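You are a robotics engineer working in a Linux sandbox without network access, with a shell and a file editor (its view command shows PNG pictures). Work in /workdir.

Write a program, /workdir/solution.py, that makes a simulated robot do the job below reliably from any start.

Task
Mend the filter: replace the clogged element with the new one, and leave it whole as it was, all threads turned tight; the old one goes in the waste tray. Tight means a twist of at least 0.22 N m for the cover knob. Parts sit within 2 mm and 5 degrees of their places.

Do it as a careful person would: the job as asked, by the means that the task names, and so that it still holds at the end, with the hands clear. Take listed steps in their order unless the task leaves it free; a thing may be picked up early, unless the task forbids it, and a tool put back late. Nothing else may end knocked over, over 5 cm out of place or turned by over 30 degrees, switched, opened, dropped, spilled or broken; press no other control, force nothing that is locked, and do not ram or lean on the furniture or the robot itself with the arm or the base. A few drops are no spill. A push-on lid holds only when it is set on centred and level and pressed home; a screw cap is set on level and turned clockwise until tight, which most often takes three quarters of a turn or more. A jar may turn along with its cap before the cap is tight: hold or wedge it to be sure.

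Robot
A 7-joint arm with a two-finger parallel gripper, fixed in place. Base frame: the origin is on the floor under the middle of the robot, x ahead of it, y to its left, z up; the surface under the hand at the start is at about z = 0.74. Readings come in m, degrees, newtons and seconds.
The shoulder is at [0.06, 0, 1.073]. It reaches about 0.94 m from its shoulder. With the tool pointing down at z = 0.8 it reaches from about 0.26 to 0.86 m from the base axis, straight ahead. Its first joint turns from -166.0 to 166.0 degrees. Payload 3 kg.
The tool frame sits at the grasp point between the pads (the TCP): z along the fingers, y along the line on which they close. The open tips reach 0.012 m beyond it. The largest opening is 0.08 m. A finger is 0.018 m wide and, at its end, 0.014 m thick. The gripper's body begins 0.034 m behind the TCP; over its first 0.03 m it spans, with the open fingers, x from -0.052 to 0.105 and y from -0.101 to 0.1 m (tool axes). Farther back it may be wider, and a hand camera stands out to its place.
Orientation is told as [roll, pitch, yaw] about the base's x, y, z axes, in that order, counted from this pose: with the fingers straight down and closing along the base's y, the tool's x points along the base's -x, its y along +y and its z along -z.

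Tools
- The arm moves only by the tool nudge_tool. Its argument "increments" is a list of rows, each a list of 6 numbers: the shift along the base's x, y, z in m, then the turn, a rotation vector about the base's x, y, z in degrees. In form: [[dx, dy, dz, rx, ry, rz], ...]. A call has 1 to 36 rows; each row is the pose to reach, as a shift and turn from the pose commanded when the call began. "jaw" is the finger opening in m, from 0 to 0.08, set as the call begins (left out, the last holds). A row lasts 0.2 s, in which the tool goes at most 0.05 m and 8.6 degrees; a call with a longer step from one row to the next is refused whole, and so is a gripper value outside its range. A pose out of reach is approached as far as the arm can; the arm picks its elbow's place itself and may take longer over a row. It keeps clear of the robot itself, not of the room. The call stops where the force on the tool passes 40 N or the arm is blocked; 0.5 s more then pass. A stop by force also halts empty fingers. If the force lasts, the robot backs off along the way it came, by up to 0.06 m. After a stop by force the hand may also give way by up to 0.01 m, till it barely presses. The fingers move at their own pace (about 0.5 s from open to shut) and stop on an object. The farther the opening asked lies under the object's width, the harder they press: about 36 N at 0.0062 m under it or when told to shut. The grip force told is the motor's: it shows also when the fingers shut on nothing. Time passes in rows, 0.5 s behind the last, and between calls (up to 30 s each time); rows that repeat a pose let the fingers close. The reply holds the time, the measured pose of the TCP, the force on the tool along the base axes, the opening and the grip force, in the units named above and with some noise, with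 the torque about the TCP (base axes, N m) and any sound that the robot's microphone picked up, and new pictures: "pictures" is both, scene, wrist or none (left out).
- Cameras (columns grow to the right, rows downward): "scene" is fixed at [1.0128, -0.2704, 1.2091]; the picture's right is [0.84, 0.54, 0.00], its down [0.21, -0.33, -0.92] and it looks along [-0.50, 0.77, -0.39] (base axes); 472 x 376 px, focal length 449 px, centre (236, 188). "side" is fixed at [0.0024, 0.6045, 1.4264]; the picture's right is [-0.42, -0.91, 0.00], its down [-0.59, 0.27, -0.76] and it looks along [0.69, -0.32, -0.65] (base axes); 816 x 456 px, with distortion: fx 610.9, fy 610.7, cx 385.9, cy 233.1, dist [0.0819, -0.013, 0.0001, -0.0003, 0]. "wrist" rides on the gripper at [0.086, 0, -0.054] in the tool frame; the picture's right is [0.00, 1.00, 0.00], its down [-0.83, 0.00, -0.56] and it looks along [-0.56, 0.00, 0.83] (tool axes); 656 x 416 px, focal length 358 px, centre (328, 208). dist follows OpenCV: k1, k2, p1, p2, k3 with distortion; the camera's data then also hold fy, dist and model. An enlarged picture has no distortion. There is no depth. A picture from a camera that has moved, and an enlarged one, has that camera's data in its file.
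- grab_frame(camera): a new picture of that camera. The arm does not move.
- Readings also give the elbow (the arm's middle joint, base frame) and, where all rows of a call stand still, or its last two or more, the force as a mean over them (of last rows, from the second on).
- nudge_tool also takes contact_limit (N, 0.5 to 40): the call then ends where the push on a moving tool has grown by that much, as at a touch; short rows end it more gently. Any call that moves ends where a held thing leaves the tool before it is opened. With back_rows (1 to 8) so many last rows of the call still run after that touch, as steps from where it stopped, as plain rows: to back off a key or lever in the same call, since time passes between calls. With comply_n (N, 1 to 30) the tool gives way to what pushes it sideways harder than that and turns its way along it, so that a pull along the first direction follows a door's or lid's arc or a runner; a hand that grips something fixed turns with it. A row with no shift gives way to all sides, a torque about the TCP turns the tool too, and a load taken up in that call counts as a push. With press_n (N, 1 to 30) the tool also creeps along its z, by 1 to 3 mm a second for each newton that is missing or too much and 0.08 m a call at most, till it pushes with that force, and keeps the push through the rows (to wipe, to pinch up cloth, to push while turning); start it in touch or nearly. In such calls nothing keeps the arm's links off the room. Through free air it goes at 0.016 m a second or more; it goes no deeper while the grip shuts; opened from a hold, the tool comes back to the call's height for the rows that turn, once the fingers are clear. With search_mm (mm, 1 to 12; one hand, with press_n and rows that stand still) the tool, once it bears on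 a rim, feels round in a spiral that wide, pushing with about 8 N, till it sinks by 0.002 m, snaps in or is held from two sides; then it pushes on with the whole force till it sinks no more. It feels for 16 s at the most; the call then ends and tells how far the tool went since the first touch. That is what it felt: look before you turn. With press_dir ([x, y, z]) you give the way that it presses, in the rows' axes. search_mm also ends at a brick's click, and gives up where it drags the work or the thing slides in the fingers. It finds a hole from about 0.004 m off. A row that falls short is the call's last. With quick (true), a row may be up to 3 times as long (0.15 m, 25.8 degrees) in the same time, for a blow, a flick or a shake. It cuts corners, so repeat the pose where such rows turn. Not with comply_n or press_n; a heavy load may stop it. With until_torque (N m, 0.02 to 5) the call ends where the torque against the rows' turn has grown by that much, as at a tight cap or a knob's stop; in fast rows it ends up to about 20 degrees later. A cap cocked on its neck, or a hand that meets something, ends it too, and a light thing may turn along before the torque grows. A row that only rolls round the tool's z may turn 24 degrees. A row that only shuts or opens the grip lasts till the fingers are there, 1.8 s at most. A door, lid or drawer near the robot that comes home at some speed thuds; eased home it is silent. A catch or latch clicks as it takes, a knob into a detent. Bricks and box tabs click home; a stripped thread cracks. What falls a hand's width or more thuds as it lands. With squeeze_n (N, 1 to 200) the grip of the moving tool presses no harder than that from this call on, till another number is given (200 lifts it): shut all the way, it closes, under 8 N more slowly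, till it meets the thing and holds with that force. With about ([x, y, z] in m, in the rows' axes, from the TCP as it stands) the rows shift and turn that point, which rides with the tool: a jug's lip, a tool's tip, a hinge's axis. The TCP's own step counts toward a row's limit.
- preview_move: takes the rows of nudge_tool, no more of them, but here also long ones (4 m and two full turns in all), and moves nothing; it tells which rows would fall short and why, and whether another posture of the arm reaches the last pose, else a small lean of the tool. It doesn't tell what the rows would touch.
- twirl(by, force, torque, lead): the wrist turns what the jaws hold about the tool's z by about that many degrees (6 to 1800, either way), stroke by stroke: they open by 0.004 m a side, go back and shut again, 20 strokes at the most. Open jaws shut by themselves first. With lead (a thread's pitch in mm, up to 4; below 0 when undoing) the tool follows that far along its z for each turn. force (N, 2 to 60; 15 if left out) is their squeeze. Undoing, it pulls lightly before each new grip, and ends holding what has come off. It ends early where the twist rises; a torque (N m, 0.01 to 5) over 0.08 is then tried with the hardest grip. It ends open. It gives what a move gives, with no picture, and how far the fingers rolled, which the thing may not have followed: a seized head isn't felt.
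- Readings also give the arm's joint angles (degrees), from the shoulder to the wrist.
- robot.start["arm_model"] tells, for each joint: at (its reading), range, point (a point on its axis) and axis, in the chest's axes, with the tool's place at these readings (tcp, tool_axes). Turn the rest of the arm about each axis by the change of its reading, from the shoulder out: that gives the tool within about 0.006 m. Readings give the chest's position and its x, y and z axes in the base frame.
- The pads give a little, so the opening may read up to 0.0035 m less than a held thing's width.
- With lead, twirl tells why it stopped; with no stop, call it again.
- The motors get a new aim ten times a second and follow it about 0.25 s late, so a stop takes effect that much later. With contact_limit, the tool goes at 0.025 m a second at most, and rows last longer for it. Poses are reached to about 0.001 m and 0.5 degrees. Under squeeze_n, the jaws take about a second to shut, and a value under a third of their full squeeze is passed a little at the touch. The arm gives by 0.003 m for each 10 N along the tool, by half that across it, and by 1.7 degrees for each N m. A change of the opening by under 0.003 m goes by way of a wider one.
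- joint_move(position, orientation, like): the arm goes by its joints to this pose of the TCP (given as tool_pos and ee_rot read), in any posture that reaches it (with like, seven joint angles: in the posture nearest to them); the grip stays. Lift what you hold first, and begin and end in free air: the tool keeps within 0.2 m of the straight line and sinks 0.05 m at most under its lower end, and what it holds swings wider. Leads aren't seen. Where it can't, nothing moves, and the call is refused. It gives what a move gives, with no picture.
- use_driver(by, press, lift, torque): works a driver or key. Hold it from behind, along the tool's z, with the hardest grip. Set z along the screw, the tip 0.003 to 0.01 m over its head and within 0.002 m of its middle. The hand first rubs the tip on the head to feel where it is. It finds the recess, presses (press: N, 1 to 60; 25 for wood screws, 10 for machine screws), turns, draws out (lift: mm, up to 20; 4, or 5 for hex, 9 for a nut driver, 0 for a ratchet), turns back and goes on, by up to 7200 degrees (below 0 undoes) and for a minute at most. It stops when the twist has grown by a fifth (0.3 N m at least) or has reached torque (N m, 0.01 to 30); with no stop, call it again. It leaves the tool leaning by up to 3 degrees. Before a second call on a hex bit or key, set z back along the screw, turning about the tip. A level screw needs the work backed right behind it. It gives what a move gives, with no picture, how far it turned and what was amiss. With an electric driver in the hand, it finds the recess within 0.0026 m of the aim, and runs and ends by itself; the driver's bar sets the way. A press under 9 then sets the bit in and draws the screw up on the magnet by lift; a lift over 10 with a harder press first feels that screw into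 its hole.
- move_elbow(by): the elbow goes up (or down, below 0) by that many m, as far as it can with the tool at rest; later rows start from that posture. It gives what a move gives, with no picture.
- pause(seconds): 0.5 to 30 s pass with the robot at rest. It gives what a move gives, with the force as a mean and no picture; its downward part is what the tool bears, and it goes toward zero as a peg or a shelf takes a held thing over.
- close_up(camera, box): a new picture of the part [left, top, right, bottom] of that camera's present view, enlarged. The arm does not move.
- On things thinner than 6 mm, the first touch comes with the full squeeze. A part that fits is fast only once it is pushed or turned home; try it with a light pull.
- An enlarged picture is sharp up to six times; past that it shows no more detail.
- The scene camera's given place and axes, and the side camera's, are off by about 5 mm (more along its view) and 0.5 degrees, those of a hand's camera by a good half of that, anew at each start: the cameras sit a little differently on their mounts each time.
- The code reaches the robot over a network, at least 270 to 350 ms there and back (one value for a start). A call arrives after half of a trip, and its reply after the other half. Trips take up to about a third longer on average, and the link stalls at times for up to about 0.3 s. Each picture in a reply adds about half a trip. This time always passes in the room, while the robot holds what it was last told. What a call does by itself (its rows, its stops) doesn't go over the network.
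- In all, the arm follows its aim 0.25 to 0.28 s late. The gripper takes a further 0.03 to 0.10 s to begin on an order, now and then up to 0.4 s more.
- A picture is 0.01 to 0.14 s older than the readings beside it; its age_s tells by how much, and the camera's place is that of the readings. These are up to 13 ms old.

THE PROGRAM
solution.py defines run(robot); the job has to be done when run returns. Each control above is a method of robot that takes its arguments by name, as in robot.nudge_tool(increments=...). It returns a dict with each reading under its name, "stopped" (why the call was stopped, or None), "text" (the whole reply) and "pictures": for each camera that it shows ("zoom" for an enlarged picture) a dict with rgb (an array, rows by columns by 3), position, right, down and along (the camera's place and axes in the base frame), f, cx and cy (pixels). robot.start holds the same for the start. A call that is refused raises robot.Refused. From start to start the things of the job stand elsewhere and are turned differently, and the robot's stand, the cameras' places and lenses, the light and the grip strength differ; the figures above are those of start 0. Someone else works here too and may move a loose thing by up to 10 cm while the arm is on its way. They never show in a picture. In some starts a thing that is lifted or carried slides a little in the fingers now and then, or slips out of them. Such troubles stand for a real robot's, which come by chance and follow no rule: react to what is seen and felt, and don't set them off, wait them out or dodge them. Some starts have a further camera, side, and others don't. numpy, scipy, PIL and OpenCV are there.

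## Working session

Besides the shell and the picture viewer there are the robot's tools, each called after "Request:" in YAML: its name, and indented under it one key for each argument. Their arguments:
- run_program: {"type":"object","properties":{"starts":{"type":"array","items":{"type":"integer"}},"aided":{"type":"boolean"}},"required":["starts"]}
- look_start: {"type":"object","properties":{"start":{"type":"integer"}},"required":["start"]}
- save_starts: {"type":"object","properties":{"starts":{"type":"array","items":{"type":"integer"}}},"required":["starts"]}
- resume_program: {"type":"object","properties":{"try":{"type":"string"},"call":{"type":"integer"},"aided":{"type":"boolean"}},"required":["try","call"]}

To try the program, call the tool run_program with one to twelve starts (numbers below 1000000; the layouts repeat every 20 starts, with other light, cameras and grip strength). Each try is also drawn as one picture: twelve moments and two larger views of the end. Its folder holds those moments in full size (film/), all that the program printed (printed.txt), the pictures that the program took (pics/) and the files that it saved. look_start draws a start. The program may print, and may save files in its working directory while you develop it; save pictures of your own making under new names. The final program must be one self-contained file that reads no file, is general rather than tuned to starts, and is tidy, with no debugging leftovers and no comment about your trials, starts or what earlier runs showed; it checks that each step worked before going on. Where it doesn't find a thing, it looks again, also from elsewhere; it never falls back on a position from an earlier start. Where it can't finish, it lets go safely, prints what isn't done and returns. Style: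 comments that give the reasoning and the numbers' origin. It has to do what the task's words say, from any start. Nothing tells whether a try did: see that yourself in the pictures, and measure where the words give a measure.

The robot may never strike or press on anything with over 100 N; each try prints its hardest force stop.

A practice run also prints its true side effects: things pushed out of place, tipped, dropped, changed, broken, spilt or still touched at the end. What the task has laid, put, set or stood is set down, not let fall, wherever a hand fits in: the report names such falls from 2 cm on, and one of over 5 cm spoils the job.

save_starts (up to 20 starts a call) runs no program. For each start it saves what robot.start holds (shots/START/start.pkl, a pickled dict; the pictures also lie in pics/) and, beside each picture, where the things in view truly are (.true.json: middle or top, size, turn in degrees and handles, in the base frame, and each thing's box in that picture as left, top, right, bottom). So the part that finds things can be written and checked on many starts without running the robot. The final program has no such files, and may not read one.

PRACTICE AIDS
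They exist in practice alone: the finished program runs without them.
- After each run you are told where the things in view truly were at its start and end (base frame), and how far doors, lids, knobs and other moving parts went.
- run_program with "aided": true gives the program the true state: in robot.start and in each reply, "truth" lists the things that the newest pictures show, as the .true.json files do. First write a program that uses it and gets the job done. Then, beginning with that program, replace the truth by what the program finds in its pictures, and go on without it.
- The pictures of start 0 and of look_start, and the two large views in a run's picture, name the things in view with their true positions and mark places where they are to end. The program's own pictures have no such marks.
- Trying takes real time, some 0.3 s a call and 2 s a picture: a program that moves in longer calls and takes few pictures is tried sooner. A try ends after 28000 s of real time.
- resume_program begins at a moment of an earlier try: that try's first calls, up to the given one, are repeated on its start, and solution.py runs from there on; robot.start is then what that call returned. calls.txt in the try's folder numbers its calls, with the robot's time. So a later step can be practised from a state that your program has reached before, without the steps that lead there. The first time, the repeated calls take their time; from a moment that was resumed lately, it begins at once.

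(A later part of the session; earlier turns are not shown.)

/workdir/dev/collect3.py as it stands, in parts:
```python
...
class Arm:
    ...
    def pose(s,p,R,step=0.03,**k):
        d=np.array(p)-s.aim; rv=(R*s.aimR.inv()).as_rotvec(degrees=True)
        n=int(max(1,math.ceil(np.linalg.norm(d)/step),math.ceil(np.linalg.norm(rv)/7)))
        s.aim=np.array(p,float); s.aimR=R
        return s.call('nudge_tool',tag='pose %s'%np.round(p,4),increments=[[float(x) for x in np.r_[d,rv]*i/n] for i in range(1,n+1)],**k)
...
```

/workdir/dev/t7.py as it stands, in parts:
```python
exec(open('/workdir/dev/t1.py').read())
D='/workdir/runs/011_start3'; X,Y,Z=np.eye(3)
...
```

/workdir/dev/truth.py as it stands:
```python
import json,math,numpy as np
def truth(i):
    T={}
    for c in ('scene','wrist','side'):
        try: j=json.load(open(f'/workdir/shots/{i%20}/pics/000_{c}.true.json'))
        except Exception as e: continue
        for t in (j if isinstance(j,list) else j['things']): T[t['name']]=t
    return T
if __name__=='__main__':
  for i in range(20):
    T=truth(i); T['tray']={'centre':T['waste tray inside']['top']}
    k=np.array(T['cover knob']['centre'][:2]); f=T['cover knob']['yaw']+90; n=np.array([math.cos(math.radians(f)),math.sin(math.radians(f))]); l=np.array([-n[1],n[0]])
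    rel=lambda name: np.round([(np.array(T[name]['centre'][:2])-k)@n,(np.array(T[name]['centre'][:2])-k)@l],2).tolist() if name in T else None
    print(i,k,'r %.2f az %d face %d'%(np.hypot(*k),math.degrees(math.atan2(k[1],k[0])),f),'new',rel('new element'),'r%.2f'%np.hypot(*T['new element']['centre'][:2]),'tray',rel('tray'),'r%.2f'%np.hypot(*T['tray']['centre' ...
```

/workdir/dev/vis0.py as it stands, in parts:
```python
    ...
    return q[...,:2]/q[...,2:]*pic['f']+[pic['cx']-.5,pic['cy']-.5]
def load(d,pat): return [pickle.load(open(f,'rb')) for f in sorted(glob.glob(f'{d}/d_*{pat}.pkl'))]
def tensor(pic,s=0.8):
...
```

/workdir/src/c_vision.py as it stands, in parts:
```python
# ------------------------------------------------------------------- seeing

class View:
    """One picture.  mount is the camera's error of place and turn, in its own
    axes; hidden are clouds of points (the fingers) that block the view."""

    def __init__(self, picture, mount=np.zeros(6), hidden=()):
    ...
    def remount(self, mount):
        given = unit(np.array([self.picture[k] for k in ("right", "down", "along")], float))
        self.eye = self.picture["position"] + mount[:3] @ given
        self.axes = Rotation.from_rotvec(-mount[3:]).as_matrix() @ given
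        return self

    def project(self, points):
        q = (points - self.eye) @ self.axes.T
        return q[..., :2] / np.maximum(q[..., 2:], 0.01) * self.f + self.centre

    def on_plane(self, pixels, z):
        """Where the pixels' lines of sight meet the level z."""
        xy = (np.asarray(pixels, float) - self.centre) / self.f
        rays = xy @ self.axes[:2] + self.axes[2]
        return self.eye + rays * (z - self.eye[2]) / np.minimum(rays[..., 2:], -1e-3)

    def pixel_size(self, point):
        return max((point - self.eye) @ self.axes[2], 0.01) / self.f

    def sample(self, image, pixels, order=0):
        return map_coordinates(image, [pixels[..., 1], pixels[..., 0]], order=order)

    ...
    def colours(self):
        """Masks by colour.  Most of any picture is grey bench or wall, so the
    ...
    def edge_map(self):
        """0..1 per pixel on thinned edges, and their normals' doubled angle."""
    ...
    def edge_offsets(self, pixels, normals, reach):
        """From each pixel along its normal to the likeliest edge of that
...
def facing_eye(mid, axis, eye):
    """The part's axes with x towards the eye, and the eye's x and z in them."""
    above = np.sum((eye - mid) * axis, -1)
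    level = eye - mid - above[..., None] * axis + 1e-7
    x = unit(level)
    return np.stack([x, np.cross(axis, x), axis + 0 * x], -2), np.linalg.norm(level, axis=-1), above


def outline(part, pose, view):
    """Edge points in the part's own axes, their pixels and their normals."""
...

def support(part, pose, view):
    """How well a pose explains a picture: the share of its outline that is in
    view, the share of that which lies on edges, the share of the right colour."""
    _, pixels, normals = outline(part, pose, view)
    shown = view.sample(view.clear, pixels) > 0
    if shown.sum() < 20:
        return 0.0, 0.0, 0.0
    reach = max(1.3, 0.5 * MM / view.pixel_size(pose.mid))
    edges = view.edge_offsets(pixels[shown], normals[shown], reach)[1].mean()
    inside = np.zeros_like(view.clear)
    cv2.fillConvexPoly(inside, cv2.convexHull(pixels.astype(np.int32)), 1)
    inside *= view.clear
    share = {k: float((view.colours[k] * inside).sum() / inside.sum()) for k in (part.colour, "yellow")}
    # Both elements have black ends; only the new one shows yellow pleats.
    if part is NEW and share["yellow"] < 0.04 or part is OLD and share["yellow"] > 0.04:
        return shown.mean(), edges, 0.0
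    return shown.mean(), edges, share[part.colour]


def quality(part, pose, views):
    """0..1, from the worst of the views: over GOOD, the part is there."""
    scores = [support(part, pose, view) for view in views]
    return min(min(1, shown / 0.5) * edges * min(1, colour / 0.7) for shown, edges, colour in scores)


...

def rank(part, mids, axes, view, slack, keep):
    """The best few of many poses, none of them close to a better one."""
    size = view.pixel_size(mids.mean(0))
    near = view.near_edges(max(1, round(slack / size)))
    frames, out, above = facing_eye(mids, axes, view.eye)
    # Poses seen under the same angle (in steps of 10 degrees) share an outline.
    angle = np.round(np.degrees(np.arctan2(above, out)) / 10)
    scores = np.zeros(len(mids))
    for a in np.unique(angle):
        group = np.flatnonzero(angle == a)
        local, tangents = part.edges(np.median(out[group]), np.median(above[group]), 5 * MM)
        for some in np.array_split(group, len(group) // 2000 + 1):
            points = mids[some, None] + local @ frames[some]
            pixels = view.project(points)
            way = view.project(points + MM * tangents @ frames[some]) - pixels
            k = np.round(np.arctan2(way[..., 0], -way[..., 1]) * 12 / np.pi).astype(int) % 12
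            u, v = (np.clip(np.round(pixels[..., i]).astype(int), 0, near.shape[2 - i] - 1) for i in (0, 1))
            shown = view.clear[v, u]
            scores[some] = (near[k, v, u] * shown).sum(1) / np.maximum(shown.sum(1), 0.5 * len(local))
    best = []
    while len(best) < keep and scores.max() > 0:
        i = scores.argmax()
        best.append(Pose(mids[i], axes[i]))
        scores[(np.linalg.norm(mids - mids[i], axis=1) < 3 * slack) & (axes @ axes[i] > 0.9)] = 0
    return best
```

```bash
cd /workdir; cat > src/a_head.py <<'E'
"""Replace the clogged element of a coolant filter.

The leaflet gives the build: element over the centre stud, cover over the
element, knob screwed onto the stud.  So: undo the knob, put knob and cover
aside, stand the old element in the tray, and build up again with the new one.

All four loose parts are bodies of revolution, so one edge model finds them on
the bench, on the stud and between the fingers.  Every part is looked at again
just before the fingers shut and just before it is fitted, because it may have
been moved or may have slid.  A dropped part is searched for, and stood up
again if it lies.  Lengths are in m, forces in N, angles in degrees.
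"""
import math
from collections import namedtuple
from functools import cached_property

import cv2
import numpy as np
from scipy.ndimage import map_coordinates
from scipy.optimize import least_squares
from scipy.spatial.transform import Rotation

MM = 0.001
UP = np.array([0.0, 0.0, 1.0])

# The middle of a part and the direction from its foot to its top.
Pose = namedtuple("Pose", "mid axis")


class Dropped(Exception):
    """The part has left the fingers."""


class Stuck(Exception):
    """The job can't go on."""


def unit(v):
    return v / np.maximum(np.linalg.norm(v, axis=-1, keepdims=True), 1e-9)


def heading(yaw):
    return np.array([math.cos(math.radians(yaw)), math.sin(math.radians(yaw)), 0.0])


def bearing(v):
    return math.degrees(math.atan2(v[1], v[0]))


def wrap(angle):
    return (angle + 180) % 360 - 180


def tilt(axis):
    return math.degrees(math.acos(np.clip(axis[2], -1, 1)))


def lean(axis, yaw):
    """The angle from straight up to an axis, towards the heading yaw."""
    return math.degrees(math.atan2(axis @ heading(yaw), axis[2]))


def at_height(p, z):
    return np.array([p[0], p[1], z])


def apart(p, q):
    """Level distance between two points."""
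    return math.hypot(p[0] - q[0], p[1] - q[1])


def grid(*axes):
    return np.stack(np.meshgrid(*axes, indexing="ij"), -1).reshape(-1, len(axes))


def circle(radius, z, count=24):
    a = np.linspace(0, 2 * np.pi, count, endpoint=False)
    return np.c_[radius * np.cos(a), radius * np.sin(a), z + 0 * a]


def span(half):
    """From -half to half, in steps of 6 mm at most."""
    return np.linspace(-half, half, math.ceil(half / 0.003) + 1)


def level_axes(yaw):
    return np.array([heading(yaw), heading(yaw + 90), UP])


E
cat > src/b_parts.py <<'E'
# ---------------------------------------------------------------- the parts
# All sizes were measured in enlarged pictures of the things.

class Part:
    """A body of revolution, given in mm as (radius, height above its foot).

    outer and bore are its profile, rings the circles that show as edges and
    walls (radius, from, to) the cylinders whose sides show as its outline.
    grip_at is the TCP's height over the foot for fitting it, and waist that
    for turning it over.  seat is the foot's height over the bench when it is
    fitted, and entry that at which it first needs to be in line.
    """

    def __init__(self, name, colour, outer, bore, rings, walls, grip_at, waist, seat, entry):
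        self.name, self.colour = name, colour
        self.outer, self.bore = np.array(outer) * MM, np.array(bore) * MM
        self.rings, self.walls = np.array(rings) * MM, np.array(walls) * MM
        self.radius, self.height = self.outer.max(0)
        self.grip_at, self.waist, self.seat, self.entry = np.array([grip_at, waist, seat, entry]) * MM
        self.reversible = outer[0][0] == outer[-1][0]

    def edges(self, out, above, spacing):
        """Edge points and their tangents, as an eye at (out, 0, above) sees
        them.  The origin is the part's middle, z its axis."""
        points = [circle(r, z, max(12, int(2 * np.pi * r / spacing))) for r, z in self.rings]
        tangents = [unit(np.cross(UP, ring)) for ring in points]
        for r, low, high in self.walls[self.walls[:, 0] < out]:
            z = np.arange(low + spacing / 2, high, spacing)
            for a in (math.acos(r / out), -math.acos(r / out)):
                points.append(np.c_[r * math.cos(a) + 0 * z, r * math.sin(a) + 0 * z, z])
                tangents.append(np.tile(UP, (len(z), 1)))
        points, tangents = np.vstack(points), np.vstack(tangents)
        # A point is hidden if its line of sight runs through the material.
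        sight = unit([out, 0, above + self.height / 2] - points)
        probe = points[:, None] + sight[:, None] * np.geomspace(1.5 * MM, 0.07, 40)[:, None]
        r, z = np.hypot(probe[..., 0], probe[..., 1]), probe[..., 2]
        solid = ((r < np.interp(z, *self.outer.T[::-1], left=0, right=0) - 0.1 * MM)
                 & (r > np.interp(z, *self.bore.T[::-1]) + 0.1 * MM))
        seen = ~solid.any(1)
        return points[seen] - UP * self.height / 2, tangents[seen]

    def surface(self, pose):
        heights = np.linspace(0, self.height, 7)
        points = np.vstack([circle(np.interp(z, *self.outer.T[::-1]), z - self.height / 2) for z in heights])
        return pose.mid + points @ facing_eye(*pose, np.zeros(3))[0]

    def extent(self, axis, way=-UP):
        """How far the part reaches from its middle in a direction."""
        c = (axis @ way)[..., None]
        r, z = self.outer.T
        return (r * np.sqrt(np.maximum(1 - c * c, 0)) + (z - self.height / 2) * c).max(-1)

    def bottom(self, pose):
        return pose.mid[2] - self.extent(pose.axis)

    def standing(self, xy, z):
        return Pose(at_height(xy, z + self.height / 2), UP)


def element(name, colour):
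    return Part(name, colour,
                outer=[(18.6, 0), (20, 1.4), (20, 44.6), (18.6, 46)],
                bore=[(11.5, 0), (10, 1.5), (10, 44.5), (11.5, 46)],
                rings=[(18.6, 0), (20, 1.4), (20, 4.5), (20, 41.5), (20, 44.6), (18.6, 46),
                       (10, 1.5), (10, 44.5)],
                walls=[(20, 1, 45)], grip_at=44, waist=23, seat=14, entry=38)


OLD, NEW = element("clogged element", "dark"), element("new element", "pleated")
COVER = Part("cover", "metal",
             outer=[(29.5, 0), (30, 0.5), (30, 38), (28, 40), (14, 40.01), (14, 47), (13, 48)],
             bore=[(27.7, 0), (27.7, 36), (4.5, 36.01), (4.5, 47), (5.5, 48)],
             rings=[(30, 0.7), (27.7, 0.3), (30, 32), (30, 35), (30, 38), (28, 40),
                    (14, 40), (14, 47), (4.5, 47)],
             walls=[(30, 0.5, 38), (14, 40, 47)], grip_at=34, waist=24, seat=30, entry=60)
KNOB = Part("knob", "red",
            outer=[(9, 0), (10, 1), (10, 10), (17, 10.01), (18.2, 11.4), (18.2, 28.6), (17, 30)],
            bore=[(5.3, 0), (4.3, 1), (4.3, 29), (5.3, 30)],
            rings=[(10, 1), (4.3, 1), (18.2, 11.4), (18.2, 28.6), (17.1, 30), (4.3, 29)],
            walls=[(10, 1, 10), (18.3, 11.4, 28.6)], grip_at=22, waist=21, seat=78, entry=94)

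BENCH = 0.74            # as the task gives it; measured again from the filter
STUD_TOP = 0.094        # over the bench
THREAD_START = 0.087    # over the bench: where the loose knob's foot rests
THREAD_LEAD = 1.25      # mm a turn, as for any M8 thread
TRAY_FLOOR, TRAY_RIM, TRAY_HALF = 0.004, 0.03, np.array([0.075, 0.06])
LEAFLET_DEPTH, LEAFLET_HEIGHT = 0.19, 0.265

# The fixed base as the hand has to avoid it, in axes ahead, left, up: plate,
# pipes, head and stud.
BASE = np.vstack([grid(span(0.05), span(0.068), [0.008]), grid(span(0.012), span(0.09), [0.035]),
                  circle(0.035, 0.03, 40), circle(0.027, 0.038, 30)])
STUD = grid([0], [0], np.linspace(0.04, STUD_TOP, 10))


E
python3 - <<'E'
s=open('/workdir/src/c_vision.py').read()
i=s.index('def support(')
s=s[:i]+'''def quality(part, pose, view):
    """0..1: how well a pose explains a picture.  Half of its outline has to
    be in view, to lie on edges, and to enclose the part's colour."""
    _, pixels, normals = outline(part, pose, view)
    shown = view.sample(view.clear, pixels) > 0
    if shown.sum() < 20:
        return 0.0
    reach = max(1.3, 0.5 * MM / view.pixel_size(pose.mid))
    edges = view.edge_offsets(pixels[shown], normals[shown], reach)[1].mean()
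    inside = np.zeros_like(view.clear)
    cv2.fillConvexPoly(inside, cv2.convexHull(pixels.astype(np.int32)), 1)
    inside = inside * view.clear > 0
    # Both elements have black ends; only the new one shows yellow pleats.
    if part in (OLD, NEW) and (view.colours["yellow"][inside].mean() > 0.04) != (part is NEW):
        return 0.0
    return min(1, shown.mean() / 0.5) * edges * min(1, view.colours[part.colour][inside].mean() / 0.65)


def refine(part, pose, views, slack, may_tilt=True):
    """Slide the model onto the pictures' edges, from up to slack away."""
    def moved(x):       # x counts in 5 mm and 0.1 rad, the changes to expect
        turn = 0.1 * may_tilt * x[3:]
        return Pose(pose.mid + 5 * MM * x[:3], unit(pose.axis + np.cross(turn, pose.axis)))

    def misfit(x, matches):
        trial, errors = moved(x), [x]
        for view, local, targets, normals, weight in matches:
            pixels = view.project(trial.mid + local @ facing_eye(*trial, view.eye)[0])
            errors.append(np.sum((pixels - targets) * normals, 1) * weight)
        return np.concatenate(errors)

    x = np.zeros(6)
    for narrowing in (1, 0.7, 0.5, 0.35, 0.25, 0.2):
        matches = []
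        for view in views:
            reach = max(1.5, slack * narrowing / view.pixel_size(pose.mid))
            local, pixels, normals = outline(part, moved(x), view)
            offset, weight = view.edge_offsets(pixels, normals, reach)
            matches.append((view, local, pixels + normals * offset[:, None], normals, weight * 3 / reach))
        x = least_squares(misfit, x, args=(matches,), loss="cauchy", max_nfev=6).x
    return moved(x)


'''+s[s.index('def rank('):].rstrip()+'''


def near(part, pose, view, spread, may_tilt=True):
    """The part's pose within spread of where it is expected, or None."""
    sight, right = unit(pose.mid - view.eye), view.axes[0]
    steps = np.linspace(-spread, spread, 15)
    mids = pose.mid + grid(steps, steps, steps[3::4]) @ [right, np.cross(sight, right), sight]
    leans = np.radians([-12, 0, 12] if may_tilt else [0])
    axes = Rotation.from_rotvec(np.outer(leans, right)).apply(pose.axis)
    starts = rank(part, np.tile(mids, (len(axes), 1)), axes.repeat(len(mids), 0), view, spread / 10, 4)
    fits = [refine(part, start, [view], spread / 6, may_tilt) for start in [pose] + starts]
    scores = [quality(part, fit, view) for fit in fits]
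    return fits[np.argmax(scores)] if max(scores) > GOOD else None


def directions(tilts):
    """Axes at these tilts from straight up, 15 degrees apart all round."""
    return np.vstack([circle(math.sin(t), math.cos(t), max(1, round(24 * math.sin(t))))
                      for t in np.radians(tilts)])


def scattered(part, view, floor, tilts):
    """Every pose resting on a level that the colours and edges leave open."""
    size = view.pixel_size(view.on_plane(view.centre, floor))
    k = max(3, int(part.radius / size))
    likely = cv2.blur(view.colours[part.colour], (k, k)) > 0.5
    # A round outline of radius k, in a window 3 k wide, covers 0.7 / k of it.
    likely &= cv2.blur(view.edge_map[0].astype(np.float32), (3 * k, 3 * k)) > 0.6 / k
    if part is NEW:
        likely &= cv2.blur(view.colours["yellow"], (2 * k, 2 * k)) > 0.03
    step = max(2, round(4 * MM / size))
    pixels = np.argwhere(likely[::step, ::step])[:, ::-1] * step
    axes = directions(tilts)
    mids = np.vstack([view.on_plane(pixels, floor + part.extent(axis)) for axis in axes])
    return mids, axes.repeat(len(pixels), 0)


def filter_spots(view):
    """Places where a red knob stands over a green plate, the likeliest first.
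    The leaflet shows such a thing too, but with paper all round it."""
    def share(colour, radius, z):
        pixels = view.project(spots[:, None] + circle(radius, z, 16))
        return view.sample(view.colours[colour], pixels).mean(1)

    head = KNOB.seat + KNOB.waist
    spots = view.on_plane(np.argwhere(view.colours["red"])[::3, ::-1], BENCH + head) - UP * head
    scores = (share("red", 0.014, head) * share("green", 0.042, 0.008)
              * (1 - share("paper", 0.1, 0)) ** 2 * (np.hypot(*spots.T[:2]) < 0.95))
    found = []
    while len(found) < 2 and scores.max(initial=0) > 0.15:
        near_best = np.linalg.norm(spots - spots[scores.argmax()], axis=1) < 0.06
        found.append(spots[near_best & (scores > 0.9 * scores.max())].mean(0))
        scores[near_best] = 0
    return found


def calibrate(sightings, stud):
    """The hand camera's mount and the stud's foot, such that knob and cover,
    seen from several sides, all stand on that stud."""
    seen = [view.axes @ (pose.mid - view.eye) for _, pose, view in sightings]

    def misfit(x):
        errors = [x[:3] / (3 * MM), x[3:6] / math.radians(0.3)]     # as the task gives them
        for (part, _, view), was in zip(sightings, seen):
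            q = view.remount(x[:6]).axes @ (x[6:] + UP * (part.seat + part.height / 2) - view.eye)
            # A fit is good to 0.4 pixels across the view and to 1 % along it.
            errors += [(q[:2] / q[2] - was[:2] / was[2]) * view.f / 0.4, [(q[2] / was[2] - 1) / 0.01]]
        return np.concatenate(errors)

    x = least_squares(misfit, np.r_[np.zeros(6), stud], x_scale=MM, loss="soft_l1").x
    return x[:6], x[6:]


def rectangle(points):
    """Middle, yaw of the long side and half sizes of the box round points."""
    middle, sides, yaw = cv2.minAreaRect(points[:, :2].astype(np.float32))
    return np.array(middle), yaw + 90 * (sides[0] < sides[1]), np.sort(sides)[::-1] / 2


def plate_facing(view, stud):
    """The heading across the plate's pipes that leads away from the robot."""
    points = view.on_plane(np.argwhere(view.colours["green"])[:, ::-1], stud[2] + 0.008)
    yaw = rectangle(points[np.linalg.norm(points - stud, axis=1) < 0.09])[1] + 90
    return wrap(yaw if heading(yaw) @ stud > 0 else yaw + 180)


def tray_outline(view, bench):
    """The rectangle round the largest orange patch, or None."""
    mask = cv2.morphologyEx(view.colours["orange"].astype(np.uint8), cv2.MORPH_CLOSE, np.ones((7, 7)))
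    patches = cv2.findContours(mask, cv2.RETR_EXTERNAL, cv2.CHAIN_APPROX_SIMPLE)[0]
    if not patches:
        return None
    box = rectangle(view.on_plane(max(patches, key=cv2.contourArea)[:, 0], bench + 0.7 * TRAY_RIM))
    return box if box[2][0] > 0.025 else None      # the brass nuts are smaller


def leaflet_foot(view, stud, facing):
    """The ends of the edge on which the leaflet stands, right one first, or
    None.  The view looks along facing, so that edge is the paper's topmost."""
    paper = cv2.morphologyEx(view.colours["paper"], cv2.MORPH_OPEN, np.ones((3, 3))) > 0
    pixels = np.argwhere(paper[1:] & ~paper[:-1])[:, ::-1]
    points = view.on_plane(pixels, stud[2])
    points = points[np.linalg.norm(points - stud, axis=1) < 0.5]
    lines = []
    for yaw in facing + np.arange(-40, 41, 1.0):
        ahead = (points - stud) @ heading(yaw)
        counts = [(abs(ahead - d) < 3 * MM).sum() for d in np.arange(0.06, 0.4, 3 * MM)]
        lines.append((max(counts), yaw, 0.06 + 3 * MM * np.argmax(counts)))
    _, yaw, distance = max(lines)
    ahead, left, _ = level_axes(yaw) @ (points - stud).T
    left = left[abs(ahead - distance) < 4 * MM]
    if len(left) < 60:
        return None
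    return [stud + [distance, end, 0] @ level_axes(yaw) for end in np.percentile(left, [1, 99])]


'''
s=s.replace('''# ------------------------------------------------------------------- seeing

''','''# ------------------------------------------------------------------- seeing

GOOD = 0.5      # a part in plain view rates about 0.8, and clutter under 0.4


''')
open('/workdir/src/c_vision.py','w').write(s)
E
cat > dev/t1.py <<'E'
import sys,pickle,glob,time
sys.path.insert(0,'/workdir/dev')
exec(''.join(open(f).read() for f in sorted(glob.glob('/workdir/src/*.py'))))
from truth import truth
def load(d,pat): return [pickle.load(open(f,'rb')) for f in sorted(glob.glob(f'{d}/d_*{pat}.pkl'))]
def bgr(view,g=1.3): return np.ascontiguousarray(np.clip(view.rgb*g,0,255).astype(np.uint8)[:,:,::-1])
def draw(part,pose,view,scale=2,half=None):
    im=cv2.resize(bgr(view),None,fx=scale,fy=scale,interpolation=cv2.INTER_CUBIC)
    _,px,n=outline(part,pose,view); off,w=view.edge_offsets(px,n,max(1.3,0.5*MM/view.pixel_size(pose.mid)))
    for p,k in zip(px,w): cv2.circle(im,tuple(int(round(x)) for x in (p+.5)*scale-.5),1,(0,255,0) if k>0.3 else (255,0,255),-1)
    c=(px.max(0)+px.min(0))/2*scale; h=int(np.ptp(px,axis=0).max()*scale*0.58)
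    return cv2.resize(cv2.getRectSubPix(im,(2*h,2*h),tuple(map(float,c))),(half or 480,)*2,interpolation=cv2.INTER_AREA)
def masks(view):
    im=np.zeros(view.rgb.shape,np.uint8)
    for k,c in dict(metal=(110,110,110),paper=(255,255,255),dark=(120,0,0),green=(0,160,0),yellow=(0,255,255),orange=(0,128,255),red=(0,0,255)).items(): im[view.colours[k]>0]=c
    return im
def sheet(ims,nc,f='/tmp/a.png',scale=1):
    ims=list(ims)
    while len(ims)%nc: ims.append(ims[0]*0)
    o=np.vstack([np.hstack(ims[i:i+nc]) for i in range(0,len(ims),nc)])
    cv2.imwrite(f,o if scale==1 else cv2.resize(o,None,fx=scale,fy=scale,interpolation=cv2.INTER_AREA))
E
cat > dev/t8.py <<'E'
exec(open('/workdir/dev/t1.py').read())
ims=[]
for i in range(20):
    s=pickle.load(open(f'/workdir/shots/{i}/start.pkl','rb')); T=truth(i); k=np.array(T['cover knob']['centre'])
    out=[]
    for c in ('scene','wrist'):
        v=View(s['pictures'][c]); out.append([int(apart(p,k)*1000) for p in filter_spots(v)])
        t=tray_outline(v,0.74); out.append(None if t is None else (int(apart(t[0],T['waste tray inside']['top'])*1000),(t[2]*1000).astype(int).tolist()))
    print(i,out); ims.append(masks(v))
sheet(ims,4,scale=0.6)
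E
python3 dev/t8.py
```

```text
0 [[4], (2, [91, 61]), [2], (2, [82, 67])]
1 [[33, 21], (21, [89, 72]), [5], (52, [80, 42])]
2 [[27], (21, [102, 66]), [2], (2, [87, 71])]
3 [[23], (23, [105, 57]), [4], (7, [78, 67])]
4 [[36], (9, [90, 59]), [3], (50, [75, 27])]
5 [[10, 41], (2, [89, 73]), [6], (63, [76, 37])]
6 [[11], (7, [92, 60]), [], (2, [76, 67])]
7 [[3], (7, [85, 60]), [3], (4, [75, 69])]
8 [[47, 91], (31, [97, 77]), [3], (4, [78, 64])]
9 [[14], (8, [82, 75]), [3], (2, [76, 72])]
10 [[3], (4, [85, 61]), [9], (6, [87, 66])]
11 [[14], (18, [79, 76]), [4], (3, [84, 70])]
12 [[14, 71], (15, [99, 65]), [2], None]
13 [[16], (13, [81, 81]), [], (8, [81, 61])]
14 [[46, 16], (17, [86, 71]), [2], (0, [81, 60])]
15 [[22], (12, [89, 73]), [3], (6, [80, 69])]
16 [[9], (12, [101, 74]), [], (4, [77, 67])]
17 [[9], (9, [81, 76]), [], (6, [77, 72])]
18 [[16], (29, [102, 57]), [5], (2, [85, 62])]
19 [[35, 85], (31, [93, 78]), [3], (4, [77, 63])]
```

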